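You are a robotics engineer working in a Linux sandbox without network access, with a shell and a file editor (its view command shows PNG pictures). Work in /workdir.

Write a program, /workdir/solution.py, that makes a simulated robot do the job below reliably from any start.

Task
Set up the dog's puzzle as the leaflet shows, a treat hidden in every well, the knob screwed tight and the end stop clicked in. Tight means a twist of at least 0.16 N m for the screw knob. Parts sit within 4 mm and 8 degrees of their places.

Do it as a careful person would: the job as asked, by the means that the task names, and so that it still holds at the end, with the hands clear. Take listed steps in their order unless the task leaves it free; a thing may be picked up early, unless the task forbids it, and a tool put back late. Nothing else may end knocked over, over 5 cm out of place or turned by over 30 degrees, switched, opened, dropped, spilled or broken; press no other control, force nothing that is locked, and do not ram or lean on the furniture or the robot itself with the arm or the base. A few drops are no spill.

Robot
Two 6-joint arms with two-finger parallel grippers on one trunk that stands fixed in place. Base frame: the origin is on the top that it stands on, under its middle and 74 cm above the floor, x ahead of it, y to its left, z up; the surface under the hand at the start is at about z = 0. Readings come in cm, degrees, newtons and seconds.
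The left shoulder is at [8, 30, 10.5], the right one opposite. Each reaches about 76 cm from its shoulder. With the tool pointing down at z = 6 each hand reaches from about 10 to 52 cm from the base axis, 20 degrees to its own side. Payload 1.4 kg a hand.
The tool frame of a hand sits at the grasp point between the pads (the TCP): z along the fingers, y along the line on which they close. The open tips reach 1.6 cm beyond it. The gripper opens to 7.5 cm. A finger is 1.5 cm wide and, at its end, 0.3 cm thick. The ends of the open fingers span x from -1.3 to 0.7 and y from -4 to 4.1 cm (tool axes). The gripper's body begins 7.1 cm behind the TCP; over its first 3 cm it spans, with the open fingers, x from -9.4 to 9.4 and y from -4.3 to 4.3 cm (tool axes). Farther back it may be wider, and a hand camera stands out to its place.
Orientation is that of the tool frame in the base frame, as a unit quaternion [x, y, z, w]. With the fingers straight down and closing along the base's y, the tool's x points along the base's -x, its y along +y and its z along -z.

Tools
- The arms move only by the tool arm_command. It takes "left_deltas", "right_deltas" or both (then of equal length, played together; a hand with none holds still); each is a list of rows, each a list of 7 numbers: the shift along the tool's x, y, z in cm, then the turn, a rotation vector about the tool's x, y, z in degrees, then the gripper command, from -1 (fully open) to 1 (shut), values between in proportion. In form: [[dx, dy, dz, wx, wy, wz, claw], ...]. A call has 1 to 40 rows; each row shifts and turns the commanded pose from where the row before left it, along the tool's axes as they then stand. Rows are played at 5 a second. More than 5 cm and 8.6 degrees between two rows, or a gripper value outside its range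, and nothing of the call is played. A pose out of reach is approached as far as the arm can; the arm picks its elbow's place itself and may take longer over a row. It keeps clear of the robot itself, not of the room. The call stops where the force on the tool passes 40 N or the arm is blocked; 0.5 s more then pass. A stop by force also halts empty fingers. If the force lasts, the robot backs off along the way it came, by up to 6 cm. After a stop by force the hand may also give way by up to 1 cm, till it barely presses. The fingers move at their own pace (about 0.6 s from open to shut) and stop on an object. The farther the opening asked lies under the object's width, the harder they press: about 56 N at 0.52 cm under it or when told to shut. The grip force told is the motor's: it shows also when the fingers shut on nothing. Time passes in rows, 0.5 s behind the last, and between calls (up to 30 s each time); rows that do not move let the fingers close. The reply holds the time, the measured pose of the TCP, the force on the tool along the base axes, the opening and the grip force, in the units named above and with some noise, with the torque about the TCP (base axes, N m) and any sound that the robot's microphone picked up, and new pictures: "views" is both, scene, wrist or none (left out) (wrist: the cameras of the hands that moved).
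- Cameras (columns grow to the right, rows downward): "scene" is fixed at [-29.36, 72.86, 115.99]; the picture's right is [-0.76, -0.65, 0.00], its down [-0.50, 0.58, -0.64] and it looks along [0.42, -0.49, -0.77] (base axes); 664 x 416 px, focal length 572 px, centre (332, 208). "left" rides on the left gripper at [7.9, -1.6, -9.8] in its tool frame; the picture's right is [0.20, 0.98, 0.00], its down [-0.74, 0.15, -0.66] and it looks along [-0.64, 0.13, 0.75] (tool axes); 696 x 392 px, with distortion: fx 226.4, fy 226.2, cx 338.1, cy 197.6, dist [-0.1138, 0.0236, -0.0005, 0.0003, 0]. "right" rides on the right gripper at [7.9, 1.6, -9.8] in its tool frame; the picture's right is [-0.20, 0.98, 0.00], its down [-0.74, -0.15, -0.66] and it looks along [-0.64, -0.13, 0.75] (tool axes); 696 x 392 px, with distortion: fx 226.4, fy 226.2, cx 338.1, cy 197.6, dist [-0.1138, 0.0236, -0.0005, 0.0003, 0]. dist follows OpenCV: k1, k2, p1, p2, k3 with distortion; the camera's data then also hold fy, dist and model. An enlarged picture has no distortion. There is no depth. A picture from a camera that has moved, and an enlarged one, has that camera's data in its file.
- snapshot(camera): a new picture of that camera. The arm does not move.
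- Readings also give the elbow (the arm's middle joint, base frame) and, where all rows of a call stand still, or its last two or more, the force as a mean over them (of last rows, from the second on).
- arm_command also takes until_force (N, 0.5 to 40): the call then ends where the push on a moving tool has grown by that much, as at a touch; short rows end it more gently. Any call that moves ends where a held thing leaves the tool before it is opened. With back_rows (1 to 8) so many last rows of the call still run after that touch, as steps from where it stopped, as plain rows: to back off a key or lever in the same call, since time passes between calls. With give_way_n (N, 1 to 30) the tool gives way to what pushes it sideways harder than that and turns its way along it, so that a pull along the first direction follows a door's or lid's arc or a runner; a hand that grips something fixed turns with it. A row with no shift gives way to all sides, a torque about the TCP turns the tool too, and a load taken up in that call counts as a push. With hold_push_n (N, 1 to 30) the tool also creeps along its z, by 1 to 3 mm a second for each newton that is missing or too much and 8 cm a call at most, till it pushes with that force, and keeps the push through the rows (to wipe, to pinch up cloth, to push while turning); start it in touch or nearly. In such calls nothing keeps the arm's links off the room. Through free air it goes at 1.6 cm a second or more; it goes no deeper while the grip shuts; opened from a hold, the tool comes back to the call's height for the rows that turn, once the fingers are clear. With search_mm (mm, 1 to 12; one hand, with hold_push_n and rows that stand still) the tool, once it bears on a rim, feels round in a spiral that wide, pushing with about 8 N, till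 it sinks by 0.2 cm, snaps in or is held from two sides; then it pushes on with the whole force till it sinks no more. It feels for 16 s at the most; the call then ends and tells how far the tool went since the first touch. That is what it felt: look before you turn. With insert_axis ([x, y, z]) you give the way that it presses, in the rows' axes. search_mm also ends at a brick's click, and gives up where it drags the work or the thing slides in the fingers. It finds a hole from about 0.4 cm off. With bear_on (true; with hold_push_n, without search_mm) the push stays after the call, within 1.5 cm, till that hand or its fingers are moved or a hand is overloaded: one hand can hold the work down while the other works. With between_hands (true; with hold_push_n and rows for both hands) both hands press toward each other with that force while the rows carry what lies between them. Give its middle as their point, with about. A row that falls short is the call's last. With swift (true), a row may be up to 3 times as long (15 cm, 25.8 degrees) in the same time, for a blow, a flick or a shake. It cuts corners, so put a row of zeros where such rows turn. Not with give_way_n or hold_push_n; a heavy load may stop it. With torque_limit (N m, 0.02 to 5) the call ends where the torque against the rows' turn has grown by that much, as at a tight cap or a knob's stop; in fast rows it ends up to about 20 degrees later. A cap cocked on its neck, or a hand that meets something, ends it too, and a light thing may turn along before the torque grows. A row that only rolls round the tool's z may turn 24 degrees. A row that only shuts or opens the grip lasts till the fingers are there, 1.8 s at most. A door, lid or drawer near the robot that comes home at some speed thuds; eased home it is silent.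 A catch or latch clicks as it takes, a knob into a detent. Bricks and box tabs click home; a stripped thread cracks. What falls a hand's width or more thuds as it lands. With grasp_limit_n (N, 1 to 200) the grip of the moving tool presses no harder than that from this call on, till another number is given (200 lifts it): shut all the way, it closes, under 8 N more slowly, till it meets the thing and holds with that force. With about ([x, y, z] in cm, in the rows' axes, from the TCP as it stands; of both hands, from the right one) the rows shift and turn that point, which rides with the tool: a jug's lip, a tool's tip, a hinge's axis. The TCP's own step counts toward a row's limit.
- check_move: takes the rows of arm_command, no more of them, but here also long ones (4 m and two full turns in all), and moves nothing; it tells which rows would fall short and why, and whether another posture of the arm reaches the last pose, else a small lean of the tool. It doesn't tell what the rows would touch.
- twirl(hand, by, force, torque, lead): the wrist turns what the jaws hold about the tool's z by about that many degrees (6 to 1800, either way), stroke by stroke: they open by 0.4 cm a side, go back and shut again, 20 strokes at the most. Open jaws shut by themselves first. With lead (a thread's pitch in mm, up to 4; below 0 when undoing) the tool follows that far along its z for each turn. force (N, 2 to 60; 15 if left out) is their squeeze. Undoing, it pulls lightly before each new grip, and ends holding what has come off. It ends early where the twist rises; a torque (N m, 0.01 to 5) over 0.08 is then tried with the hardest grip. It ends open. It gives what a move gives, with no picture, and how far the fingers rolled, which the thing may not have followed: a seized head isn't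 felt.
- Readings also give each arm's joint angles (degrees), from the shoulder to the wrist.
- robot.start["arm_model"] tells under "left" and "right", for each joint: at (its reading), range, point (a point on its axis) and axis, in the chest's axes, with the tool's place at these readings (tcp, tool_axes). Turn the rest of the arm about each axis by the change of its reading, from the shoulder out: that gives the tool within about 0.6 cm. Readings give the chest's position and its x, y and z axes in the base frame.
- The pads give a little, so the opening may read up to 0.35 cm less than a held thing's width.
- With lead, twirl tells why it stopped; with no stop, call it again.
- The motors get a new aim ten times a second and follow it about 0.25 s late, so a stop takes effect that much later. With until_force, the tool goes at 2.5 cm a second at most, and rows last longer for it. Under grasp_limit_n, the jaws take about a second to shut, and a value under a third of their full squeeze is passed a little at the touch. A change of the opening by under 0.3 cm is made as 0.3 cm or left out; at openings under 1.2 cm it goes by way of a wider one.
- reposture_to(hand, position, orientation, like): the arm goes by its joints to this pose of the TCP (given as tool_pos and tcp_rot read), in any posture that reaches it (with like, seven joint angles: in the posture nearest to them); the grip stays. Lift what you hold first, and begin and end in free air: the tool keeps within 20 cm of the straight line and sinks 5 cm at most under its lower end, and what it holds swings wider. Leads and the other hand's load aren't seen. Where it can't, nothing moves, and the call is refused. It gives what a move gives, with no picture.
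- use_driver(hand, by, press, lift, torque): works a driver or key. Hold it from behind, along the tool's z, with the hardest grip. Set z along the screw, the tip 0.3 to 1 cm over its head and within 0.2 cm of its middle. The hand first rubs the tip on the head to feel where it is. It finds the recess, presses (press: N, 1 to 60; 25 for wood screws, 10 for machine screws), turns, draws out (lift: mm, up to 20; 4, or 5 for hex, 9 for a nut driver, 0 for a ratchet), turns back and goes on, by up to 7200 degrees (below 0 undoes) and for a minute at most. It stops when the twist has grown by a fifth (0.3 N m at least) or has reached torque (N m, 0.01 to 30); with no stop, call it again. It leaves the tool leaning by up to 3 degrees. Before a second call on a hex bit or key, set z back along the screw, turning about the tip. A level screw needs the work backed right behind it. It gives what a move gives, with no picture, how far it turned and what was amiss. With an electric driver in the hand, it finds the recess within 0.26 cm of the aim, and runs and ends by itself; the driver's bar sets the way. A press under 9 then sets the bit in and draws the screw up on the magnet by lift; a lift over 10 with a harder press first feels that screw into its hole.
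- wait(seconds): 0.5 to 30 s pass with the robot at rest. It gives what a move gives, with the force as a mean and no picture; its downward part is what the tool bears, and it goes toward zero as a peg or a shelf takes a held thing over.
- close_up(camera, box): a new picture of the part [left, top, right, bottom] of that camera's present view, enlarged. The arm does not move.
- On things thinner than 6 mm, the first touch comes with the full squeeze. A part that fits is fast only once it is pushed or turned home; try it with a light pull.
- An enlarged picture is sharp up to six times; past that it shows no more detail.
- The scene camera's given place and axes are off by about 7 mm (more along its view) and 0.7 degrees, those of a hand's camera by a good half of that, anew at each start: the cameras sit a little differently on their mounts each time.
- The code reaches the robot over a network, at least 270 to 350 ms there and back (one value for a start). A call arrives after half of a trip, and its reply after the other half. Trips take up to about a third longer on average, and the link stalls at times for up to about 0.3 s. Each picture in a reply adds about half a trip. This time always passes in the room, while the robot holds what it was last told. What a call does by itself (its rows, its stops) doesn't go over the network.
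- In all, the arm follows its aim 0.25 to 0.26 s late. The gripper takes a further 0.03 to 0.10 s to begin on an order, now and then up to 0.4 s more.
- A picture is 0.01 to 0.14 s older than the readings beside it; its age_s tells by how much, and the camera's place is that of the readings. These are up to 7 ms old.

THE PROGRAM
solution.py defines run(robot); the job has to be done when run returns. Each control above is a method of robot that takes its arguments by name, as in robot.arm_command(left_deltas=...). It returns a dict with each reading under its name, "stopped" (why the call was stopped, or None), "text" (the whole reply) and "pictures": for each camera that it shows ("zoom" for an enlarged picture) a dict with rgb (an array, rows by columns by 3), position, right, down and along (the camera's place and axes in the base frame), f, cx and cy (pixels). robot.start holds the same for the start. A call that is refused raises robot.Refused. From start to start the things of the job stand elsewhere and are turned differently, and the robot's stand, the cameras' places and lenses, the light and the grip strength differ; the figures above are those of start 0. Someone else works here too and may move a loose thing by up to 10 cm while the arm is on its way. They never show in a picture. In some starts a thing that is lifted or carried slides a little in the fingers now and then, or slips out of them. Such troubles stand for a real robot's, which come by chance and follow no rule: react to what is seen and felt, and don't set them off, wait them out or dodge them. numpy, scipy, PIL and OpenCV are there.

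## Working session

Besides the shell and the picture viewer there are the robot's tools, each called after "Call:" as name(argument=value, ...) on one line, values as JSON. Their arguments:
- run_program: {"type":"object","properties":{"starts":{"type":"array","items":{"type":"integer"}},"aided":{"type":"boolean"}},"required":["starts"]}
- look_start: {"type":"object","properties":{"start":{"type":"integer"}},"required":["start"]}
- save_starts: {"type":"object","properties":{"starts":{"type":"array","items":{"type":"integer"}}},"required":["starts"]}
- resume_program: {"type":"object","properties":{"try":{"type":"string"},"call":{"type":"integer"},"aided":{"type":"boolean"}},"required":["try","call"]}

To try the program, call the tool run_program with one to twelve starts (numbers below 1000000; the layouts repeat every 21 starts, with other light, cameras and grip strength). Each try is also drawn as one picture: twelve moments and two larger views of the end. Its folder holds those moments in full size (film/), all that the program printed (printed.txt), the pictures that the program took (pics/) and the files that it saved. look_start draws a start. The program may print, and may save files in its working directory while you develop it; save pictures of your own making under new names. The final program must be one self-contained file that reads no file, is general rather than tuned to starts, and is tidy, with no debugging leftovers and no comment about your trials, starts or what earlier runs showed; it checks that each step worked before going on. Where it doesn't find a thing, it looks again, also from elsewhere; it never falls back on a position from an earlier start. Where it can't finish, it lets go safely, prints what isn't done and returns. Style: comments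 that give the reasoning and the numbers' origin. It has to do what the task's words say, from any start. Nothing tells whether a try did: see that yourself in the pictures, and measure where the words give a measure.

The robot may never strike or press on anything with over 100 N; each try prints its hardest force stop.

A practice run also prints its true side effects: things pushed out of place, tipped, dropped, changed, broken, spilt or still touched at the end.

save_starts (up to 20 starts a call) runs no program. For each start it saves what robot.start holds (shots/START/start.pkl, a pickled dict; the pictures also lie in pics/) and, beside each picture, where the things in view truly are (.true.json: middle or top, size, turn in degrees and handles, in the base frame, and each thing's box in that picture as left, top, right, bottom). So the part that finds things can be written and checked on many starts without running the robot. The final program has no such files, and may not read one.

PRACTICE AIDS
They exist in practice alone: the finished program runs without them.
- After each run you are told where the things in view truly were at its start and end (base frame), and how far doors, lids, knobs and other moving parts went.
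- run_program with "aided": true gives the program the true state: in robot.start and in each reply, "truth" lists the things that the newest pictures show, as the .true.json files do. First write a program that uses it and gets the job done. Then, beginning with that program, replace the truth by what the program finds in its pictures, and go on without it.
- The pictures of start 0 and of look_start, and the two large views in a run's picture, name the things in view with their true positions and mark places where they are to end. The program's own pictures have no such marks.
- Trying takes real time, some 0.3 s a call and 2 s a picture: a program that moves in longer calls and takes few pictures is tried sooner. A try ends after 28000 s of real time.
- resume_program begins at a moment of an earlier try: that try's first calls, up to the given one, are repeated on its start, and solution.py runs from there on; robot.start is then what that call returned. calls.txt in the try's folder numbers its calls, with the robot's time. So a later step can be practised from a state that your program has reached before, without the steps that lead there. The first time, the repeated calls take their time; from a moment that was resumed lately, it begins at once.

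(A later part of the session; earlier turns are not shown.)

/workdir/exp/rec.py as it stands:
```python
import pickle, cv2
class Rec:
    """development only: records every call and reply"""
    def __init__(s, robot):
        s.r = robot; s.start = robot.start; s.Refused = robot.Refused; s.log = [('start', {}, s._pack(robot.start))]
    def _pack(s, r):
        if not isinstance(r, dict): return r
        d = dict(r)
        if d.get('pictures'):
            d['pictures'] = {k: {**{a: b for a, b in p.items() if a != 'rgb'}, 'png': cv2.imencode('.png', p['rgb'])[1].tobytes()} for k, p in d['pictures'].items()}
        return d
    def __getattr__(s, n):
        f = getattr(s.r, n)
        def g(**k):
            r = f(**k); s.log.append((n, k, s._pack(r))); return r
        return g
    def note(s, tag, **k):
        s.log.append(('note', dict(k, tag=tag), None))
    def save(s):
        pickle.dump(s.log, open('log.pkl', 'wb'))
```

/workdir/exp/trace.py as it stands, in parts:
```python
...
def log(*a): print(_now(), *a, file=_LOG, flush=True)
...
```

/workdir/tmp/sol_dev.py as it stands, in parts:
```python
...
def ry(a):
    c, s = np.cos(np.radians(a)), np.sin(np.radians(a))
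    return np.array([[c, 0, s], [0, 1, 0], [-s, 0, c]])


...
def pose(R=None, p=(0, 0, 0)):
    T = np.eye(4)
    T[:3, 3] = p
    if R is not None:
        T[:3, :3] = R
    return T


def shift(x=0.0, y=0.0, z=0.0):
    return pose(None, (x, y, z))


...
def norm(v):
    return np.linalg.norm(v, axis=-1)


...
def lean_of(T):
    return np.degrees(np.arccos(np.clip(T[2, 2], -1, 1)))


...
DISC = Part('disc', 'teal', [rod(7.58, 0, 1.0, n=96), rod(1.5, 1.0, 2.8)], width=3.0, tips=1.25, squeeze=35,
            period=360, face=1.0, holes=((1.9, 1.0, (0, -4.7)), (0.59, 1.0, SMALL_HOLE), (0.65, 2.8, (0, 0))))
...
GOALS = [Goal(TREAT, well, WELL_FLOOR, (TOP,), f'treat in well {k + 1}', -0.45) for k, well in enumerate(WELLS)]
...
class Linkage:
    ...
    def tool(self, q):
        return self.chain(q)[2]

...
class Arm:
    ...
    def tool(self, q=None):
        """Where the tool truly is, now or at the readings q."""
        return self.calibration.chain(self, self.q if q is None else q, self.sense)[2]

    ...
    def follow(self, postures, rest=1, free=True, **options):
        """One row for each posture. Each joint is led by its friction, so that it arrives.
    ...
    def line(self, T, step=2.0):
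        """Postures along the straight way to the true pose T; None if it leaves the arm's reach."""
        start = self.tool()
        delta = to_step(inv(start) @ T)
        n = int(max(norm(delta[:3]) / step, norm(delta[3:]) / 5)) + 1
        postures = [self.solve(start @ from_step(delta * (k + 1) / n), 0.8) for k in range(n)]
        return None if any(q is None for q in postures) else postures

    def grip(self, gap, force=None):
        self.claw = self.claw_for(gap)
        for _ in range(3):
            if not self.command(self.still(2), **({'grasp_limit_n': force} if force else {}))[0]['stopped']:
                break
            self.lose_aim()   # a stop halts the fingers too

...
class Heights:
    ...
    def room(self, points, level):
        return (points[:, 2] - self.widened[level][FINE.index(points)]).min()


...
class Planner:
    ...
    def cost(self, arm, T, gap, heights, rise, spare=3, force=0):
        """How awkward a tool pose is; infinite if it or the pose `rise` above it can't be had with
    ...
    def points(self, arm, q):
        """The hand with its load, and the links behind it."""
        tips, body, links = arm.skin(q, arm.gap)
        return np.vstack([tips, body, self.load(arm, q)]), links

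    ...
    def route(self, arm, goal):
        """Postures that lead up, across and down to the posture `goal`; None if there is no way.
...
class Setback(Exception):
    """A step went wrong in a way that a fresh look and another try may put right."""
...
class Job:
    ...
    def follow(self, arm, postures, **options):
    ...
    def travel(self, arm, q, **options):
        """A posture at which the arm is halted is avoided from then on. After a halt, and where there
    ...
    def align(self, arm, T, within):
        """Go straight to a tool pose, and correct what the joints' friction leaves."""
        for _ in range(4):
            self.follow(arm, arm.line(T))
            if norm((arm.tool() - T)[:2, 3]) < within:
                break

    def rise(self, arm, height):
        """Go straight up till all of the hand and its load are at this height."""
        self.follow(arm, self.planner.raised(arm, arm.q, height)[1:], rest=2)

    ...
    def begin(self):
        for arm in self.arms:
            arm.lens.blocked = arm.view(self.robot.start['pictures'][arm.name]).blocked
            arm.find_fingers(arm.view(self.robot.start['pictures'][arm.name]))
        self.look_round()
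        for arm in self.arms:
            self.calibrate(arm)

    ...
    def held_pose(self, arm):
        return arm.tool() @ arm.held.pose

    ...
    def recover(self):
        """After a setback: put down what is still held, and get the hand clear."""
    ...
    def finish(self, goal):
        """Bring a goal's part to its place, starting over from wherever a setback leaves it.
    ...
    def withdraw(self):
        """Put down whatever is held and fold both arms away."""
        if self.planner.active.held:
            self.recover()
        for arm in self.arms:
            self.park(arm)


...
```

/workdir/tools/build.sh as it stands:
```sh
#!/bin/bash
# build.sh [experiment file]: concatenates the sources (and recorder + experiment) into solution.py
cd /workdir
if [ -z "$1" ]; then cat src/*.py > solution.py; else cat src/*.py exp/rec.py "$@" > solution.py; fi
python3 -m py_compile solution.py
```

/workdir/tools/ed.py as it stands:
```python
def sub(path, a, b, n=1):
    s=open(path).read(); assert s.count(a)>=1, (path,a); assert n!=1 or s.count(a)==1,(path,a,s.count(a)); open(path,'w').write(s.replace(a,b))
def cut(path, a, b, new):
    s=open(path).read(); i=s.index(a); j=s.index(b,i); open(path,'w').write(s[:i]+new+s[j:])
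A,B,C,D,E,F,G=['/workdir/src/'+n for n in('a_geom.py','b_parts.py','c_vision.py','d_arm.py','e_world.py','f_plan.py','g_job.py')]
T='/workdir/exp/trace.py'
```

```bash
cd /workdir; grep -v "measure #\|blend\|update\|stroke\|align\|grip (" runs/028_start35/dbg.txt | cut -c1-200 | head -80; grep -n "def travel" -A24 src/g_job.py
```

```text
[0 1054] GOAL screw knob
[0 1054]   plan screw knob [32.5 19.6  4.8] tilt 90 None None
[0 1054] SETBACK no hand can take it to its place
[0 1054]   recover right 4.9 None
[3 1058]   plan screw knob [ 53.8 -21.5   0. ] tilt 0 ('right', 'cost 16.9 lean 46') (array([ 7. , -7.5]), 0)
[7 1078]     see_board None
[8 1078] SETBACK it isn't what it seemed
[8 1078]   recover right 4.9 None
[11 1090]   plan screw knob [ -8.3 -17.3   1.5] tilt 90 ('right', 'cost 7.9 lean -8') (array([ 31. , -46.5]), 29)
[13 1110]     SAID {'right hand out of reach, approached as far as the arm can': "row 37 (row 37: the arm would meet the robot's body; short by 0.3 cm and 6.0 degrees)"} 
[13 1110]     FOLLOW {'rest': 2} tool [ 29.39 -25.51  14.13] [ 0.  0. -0.] row 37 (row 37: the arm would meet the robot's body; short by 0.3 cm and 6.0 degrees)
[13 1110] SETBACK row 37 (row 37: the arm would meet the robot's body; short by 0.3 cm and 6.0 degrees)
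[14 1113]   recover right 4.9 None
[17 1117]   plan screw knob [ -8.3 -17.3   1.5] tilt 90 ('right', 'cost 10.9 lean -8') (array([ 31. , -46.5]), 29)
[18 1127]     SAID {'right hand out of reach, approached as far as the arm can': "row 33 (row 33: the arm would meet the robot's body; short by 0.7 cm and 4.0 degrees)"} 
[18 1127]     FOLLOW {'rest': 2} tool [ 27.99 -29.97  14.42] [-3.  0.  1.] row 33 (row 33: the arm would meet the robot's body; short by 0.7 cm and 4.0 degrees)
[18 1127] SETBACK row 33 (row 33: the arm would meet the robot's body; short by 0.7 cm and 4.0 degrees)
[19 1130]   recover right 4.9 None
[22 1134]   plan screw knob [ -8.3 -17.3   1.5] tilt 90 ('right', 'cost 13.9 lean -8') (array([ 31. , -46.5]), 29)
[24 1139]     see_board None
[24 1139] SETBACK it isn't where it was
[24 1139]   recover right 4.9 None
[27 1144]   plan screw knob [-0.5 -8.1  0. ] tilt 0 ('right', 'cost 20.3 lean 46') (array([ 7. , -7.5]), 0)
[28 1146]     SAID {'right hand out of reach, approached as far as the arm can': "row 1 (row 1: the arm would meet the robot's body; short by 1.3 cm and 0.0 degrees)"} 
[28 1146]     FOLLOW {'rest': 2} tool [ 28.31 -28.9    7.82] [ 0. -1. -1.] row 1 (row 1: the arm would meet the robot's body; short by 1.3 cm and 0.0 degrees)
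[28 1146] SETBACK row 1 (row 1: the arm would meet the robot's body; short by 1.3 cm and 0.0 degrees)
[29 1149]   recover right 4.9 None
[32 1153]   plan screw knob [-0.5 -8.1  0. ] tilt 0 ('right', 'cost 23.3 lean 46') (array([ 7. , -7.5]), 0)
[34 1157]     see_board None
[35 1157]   plan screw knob [-0.3 -8.3  0.4] tilt 0 ('right', 'cost 20.5 lean -30') (array([  7.5, -12.5]), 0)
[37 1168]     see_board None
[38 1168]   plan screw knob [-0.4 -8.2  0.4] tilt 0 ('right', 'cost 18.9 lean -30') (array([  7.5, -12.5]), 0)
[45 1190]     see_board None
[47 1193]     sink to -0.20 got 0.15 off [0.1  0.12] F [-2. -0.  3.] gap 3.14
[47 1193]     release at [ 23.24 -14.03   0.15] [-2. -0.  3.]
[50 1198]   plan screw knob [  7.6 -12.4   0.2] tilt 1 ('left', 'cost 1.8 lean 0') None
[51 1202]     SAID {'right hand out of reach, approached as far as the arm can': "row 13 (row 13: the arm would meet the robot's body; short by 1.2 cm and 5.0 degrees)"} 
[51 1202]     FOLLOW {} tool [ 25.2  -12.75  13.86] [-1. -2. -2.] row 13 (row 13: the arm would meet the robot's body; short by 1.2 cm and 5.0 degrees)
[51 1202] SETBACK row 13 (row 13: the arm would meet the robot's body; short by 1.2 cm and 5.0 degrees)
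[52 1205]   recover right 4.06 None
[55 1209]   plan screw knob [  7.6 -12.4   0.2] tilt 1 ('left', 'cost 2.4 lean 1') None
[56 1212]     SAID {'right hand out of reach, approached as far as the arm can': "row 8 (row 8: the arm would meet the robot's body; short by 0.3 cm and 1.0 degrees)"} 
[56 1212]     FOLLOW {} tool [ 23.33 -12.61  14.28] [-0.  0. -1.] row 8 (row 8: the arm would meet the robot's body; short by 0.3 cm and 1.0 degrees)
[56 1212] SETBACK row 8 (row 8: the arm would meet the robot's body; short by 0.3 cm and 1.0 degrees)
[57 1215]   recover right 4.06 None
[60 1219]   plan screw knob [  7.6 -12.4   0.2] tilt 1 ('left', 'cost 4.8 lean 0') None
[61 1222]     SAID {'right hand out of reach, approached as far as the arm can': "row 7 (row 7: the arm would meet the robot's body; short by 0.5 cm and 2.0 degrees)"} 
[61 1222]     FOLLOW {} tool [ 21.81 -13.48  14.57] [ 1. -3. -3.] row 7 (row 7: the arm would meet the robot's body; short by 0.5 cm and 2.0 degrees)
[61 1222] SETBACK row 7 (row 7: the arm would meet the robot's body; short by 0.5 cm and 2.0 degrees)
[62 1225]   recover right 4.06 None
[65 1229]   plan screw knob [  7.6 -12.4   0.2] tilt 1 ('left', 'cost 5.4 lean 1') None
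[72 1272]     see_board None
[73 1272]   plan screw knob [  7.9 -12.8  -0. ] tilt 0 ('left', 'cost 5.0 lean 0') None
[81 1289]     see_board None
[84 1295]     sink to 7.00 got 7.37 off [0.02 0.01] F [ 2. -1.  5.] gap 3.14
[84 1295]     RIM screw knob 7.9 missed 0 IN [-0.01  0.02]
[141 1544]     SAID {'stopped': 'stopped in row 29 (left hand): the torque grew by the amount asked; the commanded pose is now the measured one', 'stopped in row 29 (left hand)': 'the torque grew by t
[141 1544]     FOLLOW {'free': False, 'torque_limit': 0.12} tool [-9.89 -0.21  8.5 ] [-1. -0. -1.] stopped in row 29 (left hand): the torque grew by the amount asked; the commanded pose is now the mea
[163 1578]     tighten True twist 0.43 lag 3.2 gap 3.08
[163 1578]     release at [-9.78 -0.01  6.63] [-3. -1. -0.]
[168 1582]     see_board None
[168 1582]     SEAT screw knob 125/133 [0.03 0.01 0.02 0.02 0.07 0.16] filled 0.6426228 disc 0.66 of 51
[168 1582]     shows_seated True
[168 1582] GOAL locking peg
[168 1582]   plan locking peg [52.8 32.1 -0. ] tilt 0 ('left', 'cost 7.1 lean 30') None
[170 1590]     see_board None
[171 1590]   plan locking peg [52.6 32.3 -0. ] tilt 0 ('left', 'cost 5.3 lean 12') None
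[173 1600]     see_board None
[174 1600]   plan locking peg [52.6 32.2 -0. ] tilt 0 ('left', 'cost 2.8 lean 12') None
[185 1622]     sink to 3.90 got 3.88 off [ 0.06 -0.08] F [ 4. -1.  3.] gap 1.67
[185 1622]     RIM locking peg 4.8 missed 0 IN [0.08 0.07]
[188 1627]     sink to 1.90 got 2.09 off [0.03 0.02] F [1. 0. 4.] gap 1.68
[188 1627]     RIM locking peg 3.3 missed 0 IN [-0.02  0.03]
[189 1629]     sink to 1.50 got 1.97 off [ 0.   -0.01] F [ 1. -0.  6.] gap 1.69
[189 1629]     release at [-5.04  2.77  1.97] [ 1. -0.  6.]
[194 1633]     see_board None
[194 1633]     SEAT locking peg 150/167 [0.09 0.05 0.13 0.31 0.19 0.  ] filled 0.69323593 disc 0.27 of 51
[194 1633]     shows_seated True
[194 1633] GOAL red stopper
[196 1633]     see_board None
58:    def travel(self, arm, q, **options):
59-        """A posture at which the arm is halted is avoided from then on. After a halt, and where there
60-        is no way, the arm goes back a little: out of a tight place, the way in is known to be open."""
61-        if not arm.trail or np.abs(arm.q - arm.trail[-1]).max() > 10:
62-            arm.trail = []
63-        arm.trail.append(arm.q)
64-        way = self.planner.route(arm, q)
65-        try:
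66-            self.follow(arm, way, **options)
67-            arm.trail += way
68-        except Setback:
69-            if way:
70-                passed = norm(way - arm.q).argmin()
71-                self.planner.barred.append((arm, way[passed]))
72-                arm.trail += way[:passed]
73-            heights, back = self.world.heights(), []
74-            while arm.trail and len(back) < 9 and heights.room(self.planner.points(arm, arm.trail[-1])[0], 0) > 0.5:
75-                back.append(arm.trail.pop())
76-            arm.follow(back)
77-            raise
78-
79-    def align(self, arm, T, within):
80-        """Go straight to a tool pose, and correct what the joints' friction leaves."""
81-        for _ in range(4):
82-            self.follow(arm, arm.line(T))
```

```bash
cd /workdir; PYTHONPATH=tools:$PYTHONPATH python3 - <<'P'
from ed import *
cut(G,"    def travel(self","    def align(self",'''    def travel(self, arm, q, tries=4, **options):
        """Where the robot's guard halts the arm, it goes back a little and tries another way."""
        if not arm.trail or np.abs(arm.q - arm.trail[-1]).max() > 10:
            arm.trail = []
        arm.trail.append(arm.q)
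        way = self.planner.route(arm, q)
        try:
            self.follow(arm, way, **options)
            arm.trail += way
        except Setback:
            only_halted = way and not arm.reply['stopped']
            if way:
                passed = norm(way - arm.q).argmin()
                self.planner.barred.append((arm, way[passed]))
                arm.trail += way[:passed]
            self.back_out(arm)
            if tries == 1 or not only_halted:
                raise
            self.travel(arm, q, tries - 1, **options)

    def back_out(self, arm):
        """Retrace the last few postures: out of a tight place, the way in is known to be open."""
        heights, back = self.world.heights(), []
        while arm.trail and len(back) < 9 and heights.room(self.planner.points(arm, arm.trail[-1])[0], 0) > 0.5:
            back.append(arm.trail.pop())
        arm.follow(back)

''')
P
tools/build.sh exp/trace.py; grep -h "SETBACK" runs/02[0-6]_*/dbg.txt | sed -e 's/^\[[0-9 ]*\] //' -e 's/row [0-9]*//g' -e 's/short by.*//' | sort | uniq -c | sort -rn | head -30
```

```text
     29 SETBACK no hand can take it to its place
     24 SETBACK  (: the arm would meet the robot's body; 
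     10 SETBACK it isn't where it was
      7 SETBACK it isn't to be seen
      5 SETBACK it isn't what it seemed
      4 SETBACK there is no way for the arm
      2 SETBACK screw knob:  (: the arm would meet the robot's body; 
      2 SETBACK it doesn't show in the fingers
      1 SETBACK stopped in  (left hand): the held thing left the tool; the commanded pose is now the measured one
      1 SETBACK screw knob: no hand can take it to its place
      1 SETBACK red stopper: it is not seen in its place
      1 SETBACK orange slide: no hand can take it to its place
      1 SETBACK it won't go in
      1 SETBACK end stop: it isn't to be seen
      1 SETBACK  (: joint 4 at its end (1 is at the shoulder); 
```

```bash
cd /workdir; grep -n "SETBACK.*\(held thing left\|doesn't show\|isn't between\|won't go in\|doesn't click\)" runs/0*/dbg.txt | cut -c1-170; ls runs | tr '\n' ' '
```

```text
runs/010_start0/dbg.txt:185:[146 416] SETBACK it won't go in
runs/010_start0/dbg.txt:324:[228 801] SETBACK it won't go in
runs/011_start0/dbg.txt:123:[109 329] SETBACK it won't go in
runs/011_start0/dbg.txt:213:[210 498] SETBACK it won't go in
runs/011_start0/dbg.txt:285:[282 679] SETBACK it won't go in
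runs/011_start0/dbg.txt:325:[324 791] SETBACK it won't go in
runs/011_start0/dbg.txt:365:[368 907] SETBACK it won't go in
runs/011_start0/dbg.txt:405:[412 1022] SETBACK it won't go in
runs/011_start0/dbg.txt:445:[455 1136] SETBACK it won't go in
runs/011_start0/dbg.txt:485:[498 1250] SETBACK it won't go in
runs/011_start2/dbg.txt:266:[264 574] SETBACK stopped in row 5 (left hand): the held thing left the tool; the commanded pose is now the measured one
runs/013_start0/dbg.txt:359:[353 681] SETBACK it won't go in
runs/013_start5/dbg.txt:287:[250 557] SETBACK it isn't between the fingers
runs/013_start5/dbg.txt:299:[261 578] SETBACK it isn't between the fingers
runs/013_start5/dbg.txt:311:[272 598] SETBACK it isn't between the fingers
runs/013_start5/dbg.txt:323:[283 620] SETBACK it isn't between the fingers
runs/013_start5/dbg.txt:335:[295 642] SETBACK it isn't between the fingers
runs/013_start6/dbg.txt:440:[396 792] SETBACK stopped in row 3 (left hand): the held thing left the tool; the commanded pose is now the measured one
runs/015_start11/dbg.txt:424:[379 822] SETBACK it doesn't click
runs/015_start11/dbg.txt:456:[414 897] SETBACK it doesn't click
runs/015_start11/dbg.txt:482:[440 960] SETBACK it doesn't click
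runs/015_start11/dbg.txt:510:[471 1029] SETBACK it doesn't click
runs/015_start11/dbg.txt:536:[497 1090] SETBACK it doesn't click
runs/015_start11/dbg.txt:562:[523 1152] SETBACK it doesn't click
runs/015_start11/dbg.txt:588:[549 1215] SETBACK it doesn't click
runs/015_start11/dbg.txt:614:[573 1274] SETBACK it doesn't click
runs/015_start11/dbg.txt:646:[613 1356] SETBACK it doesn't click
runs/015_start11/dbg.txt:717:[676 1471] SETBACK stopped in row 5 (left hand): the held thing left the tool; the commanded pose is now the measured one
runs/019_start12/dbg.txt:484:[425 931] SETBACK it doesn't click
runs/019_start3/dbg.txt:433:[359 772] SETBACK it doesn't click
runs/019_start3/dbg.txt:481:[401 841] SETBACK it doesn't show in the fingers
runs/020_start12/dbg.txt:471:[463 941] SETBACK it won't go in
runs/022_start16/dbg.txt:403:[352 796] SETBACK it doesn't show in the fingers
runs/022_start33/dbg.txt:483:[426 924] SETBACK stopped in row 5 (left hand): the held thing left the tool; the commanded pose is now the measured one
runs/026_start37/dbg.txt:408:[374 866] SETBACK it doesn't show in the fingers
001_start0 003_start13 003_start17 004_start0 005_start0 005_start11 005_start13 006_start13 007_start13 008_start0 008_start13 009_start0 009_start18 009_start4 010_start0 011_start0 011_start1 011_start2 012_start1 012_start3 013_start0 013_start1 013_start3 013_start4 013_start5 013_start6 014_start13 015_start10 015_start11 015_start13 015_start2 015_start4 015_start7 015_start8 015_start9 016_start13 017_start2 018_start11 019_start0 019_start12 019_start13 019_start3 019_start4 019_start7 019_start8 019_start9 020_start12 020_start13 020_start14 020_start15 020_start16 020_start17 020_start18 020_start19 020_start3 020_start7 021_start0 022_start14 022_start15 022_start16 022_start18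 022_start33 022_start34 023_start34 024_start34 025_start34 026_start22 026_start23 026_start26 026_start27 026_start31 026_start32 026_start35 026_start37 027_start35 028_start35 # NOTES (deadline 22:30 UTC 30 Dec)
```

```bash
cd /workdir; for s in 022_start16:403 026_start37:408 022_start33:483; do r=${s%:*}; n=${s#*:}; echo "== $r"; sed -n "$((n-12)),$((n+14))p" runs/$r/dbg.txt | cut -c1-190; done
```

```text
== 022_start16
[340 770]     update 118/118 surprise 0.5 [-0.02  0.01  0.02  0.01  0.02  0.  ]
[340 770]   viewpoint [48.88 30.36] left
[342 775]     see_board None
[342 775]   plan end stop [47.5 30.6  0.4] tilt 39 ('left', 'cost 38.3 lean 36') (array([33., 50.]), 39)
[344 780]     see_board None
[345 780]     measure #43 end stop 131/170 step [-0.14  0.21 -0.15  2.98  3.69  4.53] z 0.46 vs truth None
[345 780]     blend [-0.   -0.02  0.03  2.8  -0.09 -0.11] surprise 0.5
[345 780]   plan end stop [47.3 30.6  0.4] tilt 42 ('left', 'cost 36.6 lean 36') (array([33., 50.]), 39)
[346 785]     align [-0.04  0.08 -0.04]
[349 790]     grip (0, 45) gap 1.68 force 43.1
[352 796]     see_board None
[352 796]     measure #44 end stop 43/123 step [ -0.    -0.63   0.32 -10.17   0.04   0.03] z 1.91 vs truth None
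[352 796] SETBACK it doesn't show in the fingers
[353 798]     align [0.09 0.06 0.06]
[354 800]     sink to 0.24 got 0.39 off [ 0.03 -0.02] F [-1. -0.  4.] gap 1.68
[354 800]     release at [-25.8    2.84   0.39] [-1. -0.  4.]
[356 802]     grip (2.58,) gap 2.58 force 0.1
[357 804]   plan end stop [33.  50.   0.4] tilt 39 ('left', 'cost 4.8 lean -9') None
[359 808]     see_board None
[360 808]     measure #45 end stop 171/172 step [ 0.11 -0.19  0.01 -0.13 -0.28 -0.34] z 0.29 vs truth None
[360 808]     blend [-0.01  0.01 -0.04 -0.12  0.    0.  ] surprise 0.5
[360 808]   plan end stop [33.1 50.1  0.4] tilt 39 ('left', 'cost 4.5 lean -9') None
[361 812]     align [0.06 0.02 0.17]
[363 815]     grip (0, 45) gap 1.68 force 43.0
[366 823]     update 114/114 surprise 3.9 [-0.02 -0.04 -0.02 -0.08  0.05 -0.08]
[367 823]     update 78/78 surprise 1.5 [ 0.01  0.01  0.01 -0.    0.01 -0.06]
[367 823]     measure #46 end stop 126/138 step [ 0.02 -0.09 -0.12  0.1  -0.24  0.01] z 5.27 vs truth None
== 026_start37
[361 830]     update 167/184 surprise 0.2 [ 0.01 -0.01 -0.03 -0.   -0.03  0.05]
[361 830]   viewpoint [49.05 30.17] left
[364 844]     see_board None
[364 844]   plan end stop [47.6 30.6  0.4] tilt 39 ('left', 'cost 44.8 lean 36') (array([33., 50.]), 39)
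[366 849]     see_board None
[367 849]     measure #45 end stop 136/172 step [-0.18 -0.   -0.04  1.19  3.33  4.12] z 0.41 vs truth None
[367 849]     blend [-0.    0.   -0.02  1.12 -0.04 -0.05] surprise 0.2
[367 849]   plan end stop [47.5 30.5  0.4] tilt 40 ('left', 'cost 44.7 lean 36') (array([33., 50.]), 39)
[369 856]     align [-0.01  0.11  0.09]
[371 860]     grip (0, 45) gap 1.67 force 40.8
[374 866]     see_board None
[374 866]     measure #46 end stop 44/125 step [-0.05 -0.27  0.11 -5.24  0.2   0.03] z 1.92 vs truth None
[374 866] SETBACK it doesn't show in the fingers
[375 868]     align [ 0.1  -0.16 -0.01]
[376 869]     sink to 0.24 got 0.43 off [0.01 0.04] F [-2. -1.  3.] gap 1.67
[376 869]     release at [-25.88   2.57   0.43] [-2. -1.  3.]
[378 872]     grip (2.57,) gap 2.57 force 0.0
[379 874]   plan end stop [33.  50.   0.4] tilt 39 ('left', 'cost 4.8 lean -9') None
[381 879]     see_board None
[382 879]     measure #47 end stop 172/175 step [ 0.13 -0.14 -0.08 -0.29 -4.02 -4.93] z 0.29 vs truth None
[382 879]     blend [-0.01  0.01 -0.04 -0.27 -0.02 -0.02] surprise 0.5
[382 879]   plan end stop [33.  50.   0.4] tilt 39 ('left', 'cost 4.4 lean -9') None
[384 883]     align [-0.03  0.07 -0.08]
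[386 887]     grip (0, 45) gap 1.67 force 43.3
[389 895]     update 111/111 surprise 1.8 [ 0.   -0.04  0.   -0.06  0.04 -0.03]
[390 895]     update 75/75 surprise 1.6 [ 0.01 -0.01  0.01 -0.04  0.03  0.01]
[390 895]     measure #48 end stop 116/138 step [-0.06 -0.13 -0.05 -0.86  0.34  0.04] z 5.18 vs truth None
== 022_start33
[418 898]     SEAT spacer ring 114/118 [0.06 0.01 0.   0.05 0.09 0.  ] filled 0.58807147 disc 0.52 of 31
[418 898]     shows_seated True
[418 898] GOAL disc
[418 898]   plan disc [23.5 16.9  0. ] tilt 0 ('left', 'cost 4.2 lean 12') None
[421 914]     see_board None
[422 914]     measure #55 disc 175/176 step [ 0.81 -0.2   0.01  0.04 -0.03 -2.65] z 0.01 vs truth (array([-1.08,  0.07,  0.01]), 0.4, 0)
[422 914]     blend [ 0.01 -0.    0.    0.   -0.   -0.  ] surprise 0.0
[422 914]   plan disc [23.4 16.9  0. ] tilt 0 ('left', 'cost 5.0 lean 12') None
[423 917]     align [-0.02 -0.03 -0.  ]
[425 921]     grip (0, 35) gap 2.94 force 31.1
[426 924]     SAID {'stopped': 'stopped in row 5 (left hand): the held thing left the tool; the commanded pose is now the measured one', 'stopped in row 5 (left hand)': 'the held thing left 
[426 924]     FOLLOW {} tool [-32.37  -4.48   6.31] [0. 0. 0.] stopped in row 5 (left hand): the held thing left the tool; the commanded pose is now the measured one
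[426 924] SETBACK stopped in row 5 (left hand): the held thing left the tool; the commanded pose is now the measured one
[426 924]   recover left 0.0 disc
[428 926]     grip (0.5,) gap 0.61 force 0.1
[430 929]     grip (3.5,) gap 3.51 force 0.1
[430 929]   viewpoint [23.32 16.92] left
[432 933]     update 152/172 surprise 0.5 [ 0.01  0.   -0.09 -0.07  0.05  0.01]
[432 933]   plan disc [22.6 17.3  0. ] tilt 0 ('left', 'cost 4.4 lean 0') None
[434 937]     update 136/157 surprise 1.3 [-0.01  0.02 -0.03 -0.    0.03 -0.11]
[435 937]     measure #56 disc 190/191 step [-0.01 -0.01  0.04  0.04 -0.01 -2.36] z 0.04 vs truth (array([-1.14,  0.09,  0.04]), 0.6, 0)
[435 937]     blend [ 0.01 -0.01  0.01  0.   -0.   -0.  ] surprise 0.0
[435 937]   plan disc [23.2 17.1  0. ] tilt 0 ('left', 'cost 4.1 lean -0') None
[436 940]     align [-0.08 -0.01  0.01]
[438 944]     grip (0, 35) gap 2.83 force 32.5
[441 952]     update 134/137 surprise 1.8 [-0.    0.08  0.    0.08  0.07 -0.03]
[442 952]     update 101/101 surprise 5.4 [ 0.01 -0.01  0.02 -0.01  0.   -0.07]
```

```bash
cd /workdir; cat > exp/drop.py <<'P'

# ---- development only: lets each part fall once just after lift-off, to practise the recovery ----
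_f0 = Job.fetch
_DROPPED = set()
def _fetch(job, goal):
    plan = _f0(job, goal)
    if goal.name not in _DROPPED and goal.name not in ('red stopper',):
        _DROPPED.add(goal.name); arm = plan.arm
        rng = np.random.default_rng(int(abs(job.world.calibration.x[0]) * 1000) + len(_DROPPED))
        for _ in range(20):
            tilt, up = rng.uniform(-30, 30) * (goal.part is not DISC), rng.uniform(0, 1.5)
            way = arm.line(shift(z=up) @ arm.tool() @ pose(ry(tilt)))
            if way and job.planner.cost(arm, arm.tool(way[-1]), arm.gap, job.world.heights(), 0.1, 1) < np.inf: break
        else: way = [arm.q]
        job.follow(arm, way); log('DROP', goal.name, 'tilt %.0f' % lean_of(job.held_pose(arm)), job.held_pose(arm)[:3, 3])
        arm.grip(arm.gap + 0.6); arm.held = None
        job.rise(arm, 8); arm.grip(0)
        raise Setback('dropped')
    return plan
Job.fetch = _fetch
def _run(R):
    job = Job(R); job.begin()
    for goal in GOALS[:2] + GOALS[8:]:
        try: job.finish(goal)
        except Setback as s:
            print('stopped', s)
            try: job.recover()
            except Setback: pass
    job.withdraw()
P
tools/build.sh exp/trace.py exp/drop.py
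```

```text
(no output)
```

Call:
run_program(starts=[0,2,5,8], aided=true)

```text
start 0: the program ran to its end; ended at 8396 s after 3552 calls; force stops 0; side effects: none; picture: runs/029_start0/film.png
truly, at the start (base frame, cm): dog puzzle board middle [29.1, 3.5, 3.9], turned -89.0 degrees; bone shaped treat middle [30.9, -21.6, 1.1], turned -15.0 degrees; bone shaped treat middle [29.8, -26.4, 1.1], turned -9.0 degrees; bone shaped treat middle [28.7, -31.1, 1.1], turned -17.0 degrees; bone shaped treat middle [27.6, -35.9, 1.1], turned -21.0 degrees; bone shaped treat middle [36.2, -22.8, 1.1], turned -5.0 degrees; bone shaped treat middle [35.1, -27.6, 1.1], turned -12.0 degrees; bone shaped treat middle [33.9, -32.4, 1.1], turned -11.0 degrees; bone shaped treat middle [32.8, -37.1, 1.1], turned -12.0 degrees; red stopper middle [4.3, -10.3, 2.0], turned 16.0 degrees; green stopper middle [42.9, -47.4, 2.0], turned -100.0 degrees; yellow stopper middle [45.5, -32.0, 2.0], turned -9.0 degrees; blue slide middle [54.2, 30.8, 1.6], turned 80.0 degrees; orange slide middle [46.7, 46.1, 1.6], turned 177.0 degrees; spacer ring middle [46.4, -4.9, 2.3], turned -92.0 degrees; puzzle disc middle [22.9, 34.9, 1.4], turned 143.0 degrees
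truly, at the end (base frame, cm): dog puzzle board middle [29.1, 3.5, 3.9], turned -89.0 degrees; bone shaped treat middle [30.9, -21.6, 1.1], turned -15.0 degrees; bone shaped treat middle [29.6, -26.4, 1.1], turned -8.0 degrees; bone shaped treat middle [28.7, -31.1, 1.1], turned -17.0 degrees; bone shaped treat middle [27.5, -35.7, 1.1], turned -22.0 degrees; bone shaped treat middle [33.9, -32.4, 1.1], turned -11.0 degrees; bone shaped treat middle [32.8, -37.1, 1.1], turned -12.0 degrees; red stopper middle [34.4, 0.5, 4.7], turned 72.0 degrees; green stopper middle [34.5, -5.7, 4.7], turned -36.0 degrees; yellow stopper middle [34.5, -12.1, 4.7], turned 44.0 degrees; blue slide middle [24.4, -0.5, 4.9], turned -89.0 degrees; orange slide middle [24.5, -5.9, 4.9], turned 91.0 degrees; spacer ring middle [49.7, -5.1, 1.0], turned -92.0 degrees; puzzle disc middle [29.1, 13.3, 4.7], turned -90.0 degrees; locking peg middle [31.8, 8.6, 4.0], turned 146.0 degrees; screw knob middle [34.5, 41.5, 1.0], turned 178.0 degrees
stopped spacer ring: it isn't to be seen
stopped screw knob: it won't go in

start 2: the program ran to its end; ended at 1692 s after 754 calls; force stops 1, the hardest at 40 N; side effects: none; picture: runs/029_start2/film.png
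truly, at the start (base frame, cm): dog puzzle board middle [28.5, 25.0, 3.9], turned -90.0 degrees; bone shaped treat middle [22.6, -4.5, 1.1], turned -2.0 degrees; bone shaped treat middle [22.5, -9.4, 1.1], turned 3.0 degrees; bone shaped treat middle [22.5, -14.3, 1.1], turned -4.0 degrees; bone shaped treat middle [22.5, -19.2, 1.1], turned -8.0 degrees; bone shaped treat middle [28.0, -4.6, 1.1], turned 8.0 degrees; bone shaped treat middle [27.9, -9.5, 1.1], turned 1.0 degrees; bone shaped treat middle [27.9, -14.4, 1.1], turned 2.0 degrees; bone shaped treat middle [27.9, -19.3, 1.1], turned 1.0 degrees; red stopper middle [11.6, -9.7, 2.0], turned -171.0 degrees; green stopper middle [44.9, 6.3, 2.0], turned -157.0 degrees; yellow stopper middle [44.8, -27.1, 2.0], turned -55.0 degrees; blue slide middle [26.2, 62.7, 1.6], turned 72.0 degrees; orange slide middle [37.3, 58.7, 1.6], turned -34.0 degrees; spacer ring middle [45.9, 16.4, 2.3], turned -77.0 degrees; puzzle disc middle [11.4, 57.1, 1.4], turned 111.0 degrees
truly, at the end (base frame, cm): dog puzzle board middle [28.5, 25.0, 3.9], turned -90.0 degrees; bone shaped treat middle [22.5, -19.2, 1.1], turned -8.0 degrees; bone shaped treat middle [29.1, -9.5, 1.4], turned -1.0 degrees; bone shaped treat middle [27.9, -14.4, 1.1], turned 2.0 degrees; bone shaped treat middle [27.9, -19.3, 1.1], turned 1.0 degrees; red stopper middle [33.8, 22.0, 4.7], turned -98.0 degrees; green stopper middle [33.7, 15.7, 4.7], turned 13.0 degrees; yellow stopper middle [33.7, 9.4, 4.7], turned 36.0 degrees; blue slide middle [23.8, 21.0, 4.9], turned -90.0 degrees; orange slide middle [23.8, 15.6, 4.9], turned -90.0 degrees; puzzle disc middle [28.5, 34.9, 5.2], turned -90.0 degrees; locking peg middle [31.2, 30.1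, 4.5], turned 18.0 degrees; screw knob middle [8.2, 15.5, 1.0], turned 120.0 degrees; end stop middle [23.8, 10.8, 4.2], turned 43.0 degrees; top frame middle [0.8, -84.0, 0.6], turned -90.0 degrees; birdfeeder roof middle [18.5, -86.5, 3.3], turned -90.0 degrees
stopped screw knob: there is no way for the arm

start 5: the program ran to its end; ended at 2850 s after 1085 calls; force stops 0; side effects: none; picture: runs/029_start5/film.png
truly, at the start (base frame, cm): dog puzzle board middle [23.1, 13.1, 3.9], turned 88.0 degrees; bone shaped treat middle [17.2, -18.6, 1.1], turned 15.0 degrees; bone shaped treat middle [18.6, -23.3, 1.1], turned 21.0 degrees; bone shaped treat middle [20.0, -28.0, 1.1], turned 13.0 degrees; bone shaped treat middle [21.4, -32.7, 1.1], turned 9.0 degrees; bone shaped treat middle [22.4, -17.0, 1.1], turned 25.0 degrees; bone shaped treat middle [23.8, -21.7, 1.1], turned 18.0 degrees; bone shaped treat middle [25.2, -26.4, 1.1], turned 19.0 degrees; bone shaped treat middle [26.6, -31.1, 1.1], turned 18.0 degrees; red stopper middle [40.4, -17.1, 2.0], turned -2.0 degrees; green stopper middle [44.9, -25.4, 2.0], turned -106.0 degrees; yellow stopper middle [36.5, -35.5, 2.0], turned -133.0 degrees; blue slide middle [39.2, 29.3, 1.6], turned -97.0 degrees; orange slide middle [56.7, 34.6, 1.6], turned -94.0 degrees; spacer ring middle [43.8, 9.8, 2.3], turned -99.0 degrees; puzzle disc middle [27.0, 46.8, 1.4], turned -167.0 degrees
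truly, at the end (base frame, cm): dog puzzle board middle [23.1, 13.1, 3.9], turned 88.0 degrees; bone shaped treat middle [18.6, -23.3, 1.1], turned 21.0 degrees; bone shaped treat middle [20.0, -28.0, 1.1], turned 13.0 degrees; bone shaped treat middle [21.4, -32.7, 1.1], turned 9.0 degrees; bone shaped treat middle [22.5, -15.8, 1.3], turned 66.0 degrees; bone shaped treat middle [23.8, -21.7, 1.1], turned 18.0 degrees; bone shaped treat middle [25.2, -26.4, 1.1], turned 19.0 degrees; red stopper middle [18.0, 16.4, 4.7], turned 61.0 degrees; blue slide middle [27.9, 17.0, 4.9], turned -92.0 degrees; orange slide middle [28.1, 22.4, 4.9], turned -92.0 degrees; puzzle disc middle [22.8, 3.3, 5.2], turned 87.0 degrees; locking peg middle [20.3, 8.1, 4.5], turned 71.0 degrees; screw knob middle [22.8, 3.3, 7.7], turned 142.0 degrees; end stop middle [75.0, 29.2, 1.7], turned 70.0 degrees; biscuit tray middle [21.9, -24.8, 0.5], turned -73.0 degrees
stopped end stop: it isn't what it seemed

start 8: the program ran to its end; ended at 2507 s after 1027 calls; force stops 1, the hardest at 40 N; side effects: none; picture: runs/029_start8/film.png
truly, at the start (base frame, cm): dog puzzle board middle [29.0, -13.8, 3.9], turned -93.0 degrees; bone shaped treat middle [20.1, -40.2, 1.1], turned 4.0 degrees; bone shaped treat middle [20.6, -45.0, 1.1], turned 9.0 degrees; bone shaped treat middle [21.1, -49.9, 1.1], turned 1.0 degrees; bone shaped treat middle [21.5, -54.8, 1.1], turned -2.0 degrees; bone shaped treat middle [25.5, -39.7, 1.1], turned 14.0 degrees; bone shaped treat middle [26.0, -44.5, 1.1], turned 6.0 degrees; bone shaped treat middle [26.4, -49.4, 1.1], turned 8.0 degrees; bone shaped treat middle [26.9, -54.3, 1.1], turned 7.0 degrees; red stopper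 middle [36.1, -67.0, 2.0], turned 134.0 degrees; green stopper middle [48.1, -49.6, 2.0], turned 98.0 degrees; yellow stopper middle [6.3, -44.4, 2.0], turned -7.0 degrees; blue slide middle [49.1, 14.8, 1.6], turned 6.0 degrees; orange slide middle [42.8, 24.1, 1.6], turned 10.0 degrees; spacer ring middle [44.1, -18.7, 2.3], turned -94.0 degrees; puzzle disc middle [21.6, 18.4, 1.4], turned -176.0 degrees
truly, at the end (base frame, cm): dog puzzle board middle [29.0, -13.8, 3.9], turned -93.0 degrees; bone shaped treat middle [19.4, -39.8, 1.1], turned 8.0 degrees; bone shaped treat middle [21.5, -54.8, 1.1], turned -2.0 degrees; bone shaped treat middle [26.3, -39.5, 1.1], turned 15.0 degrees; bone shaped treat middle [26.0, -44.5, 1.1], turned 6.0 degrees; bone shaped treat middle [26.4, -49.4, 1.1], turned 8.0 degrees; bone shaped treat middle [26.9, -54.3, 1.1], turned 7.0 degrees; red stopper middle [34.1, -17.0, 4.7], turned -147.0 degrees; green stopper middle [54.6, -42.7, 1.9], turned 5.0 degrees; yellow stopper middle [33.4, -29.7, 4.7], turned 10.0 degrees; blue slide middle [24.1, -17.6, 4.9], turned -93.0 degrees; orange slide middle [23.8, -22.9, 4.9], turned -93.0 degrees; puzzle disc middle [29.5, -4.0, 5.2], turned -94.0 degrees; locking peg middle [32.0, -8.9, 4.5], turned 110.0 degrees; screw knob middle [29.5, -4.1, 7.7], turned -39.0 degrees; end stop middle [33.6, -39.4, 1.7], turned -123.0 degrees
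stopped green stopper: no hand can take it to its place
stopped end stop: it is not seen in its place
```

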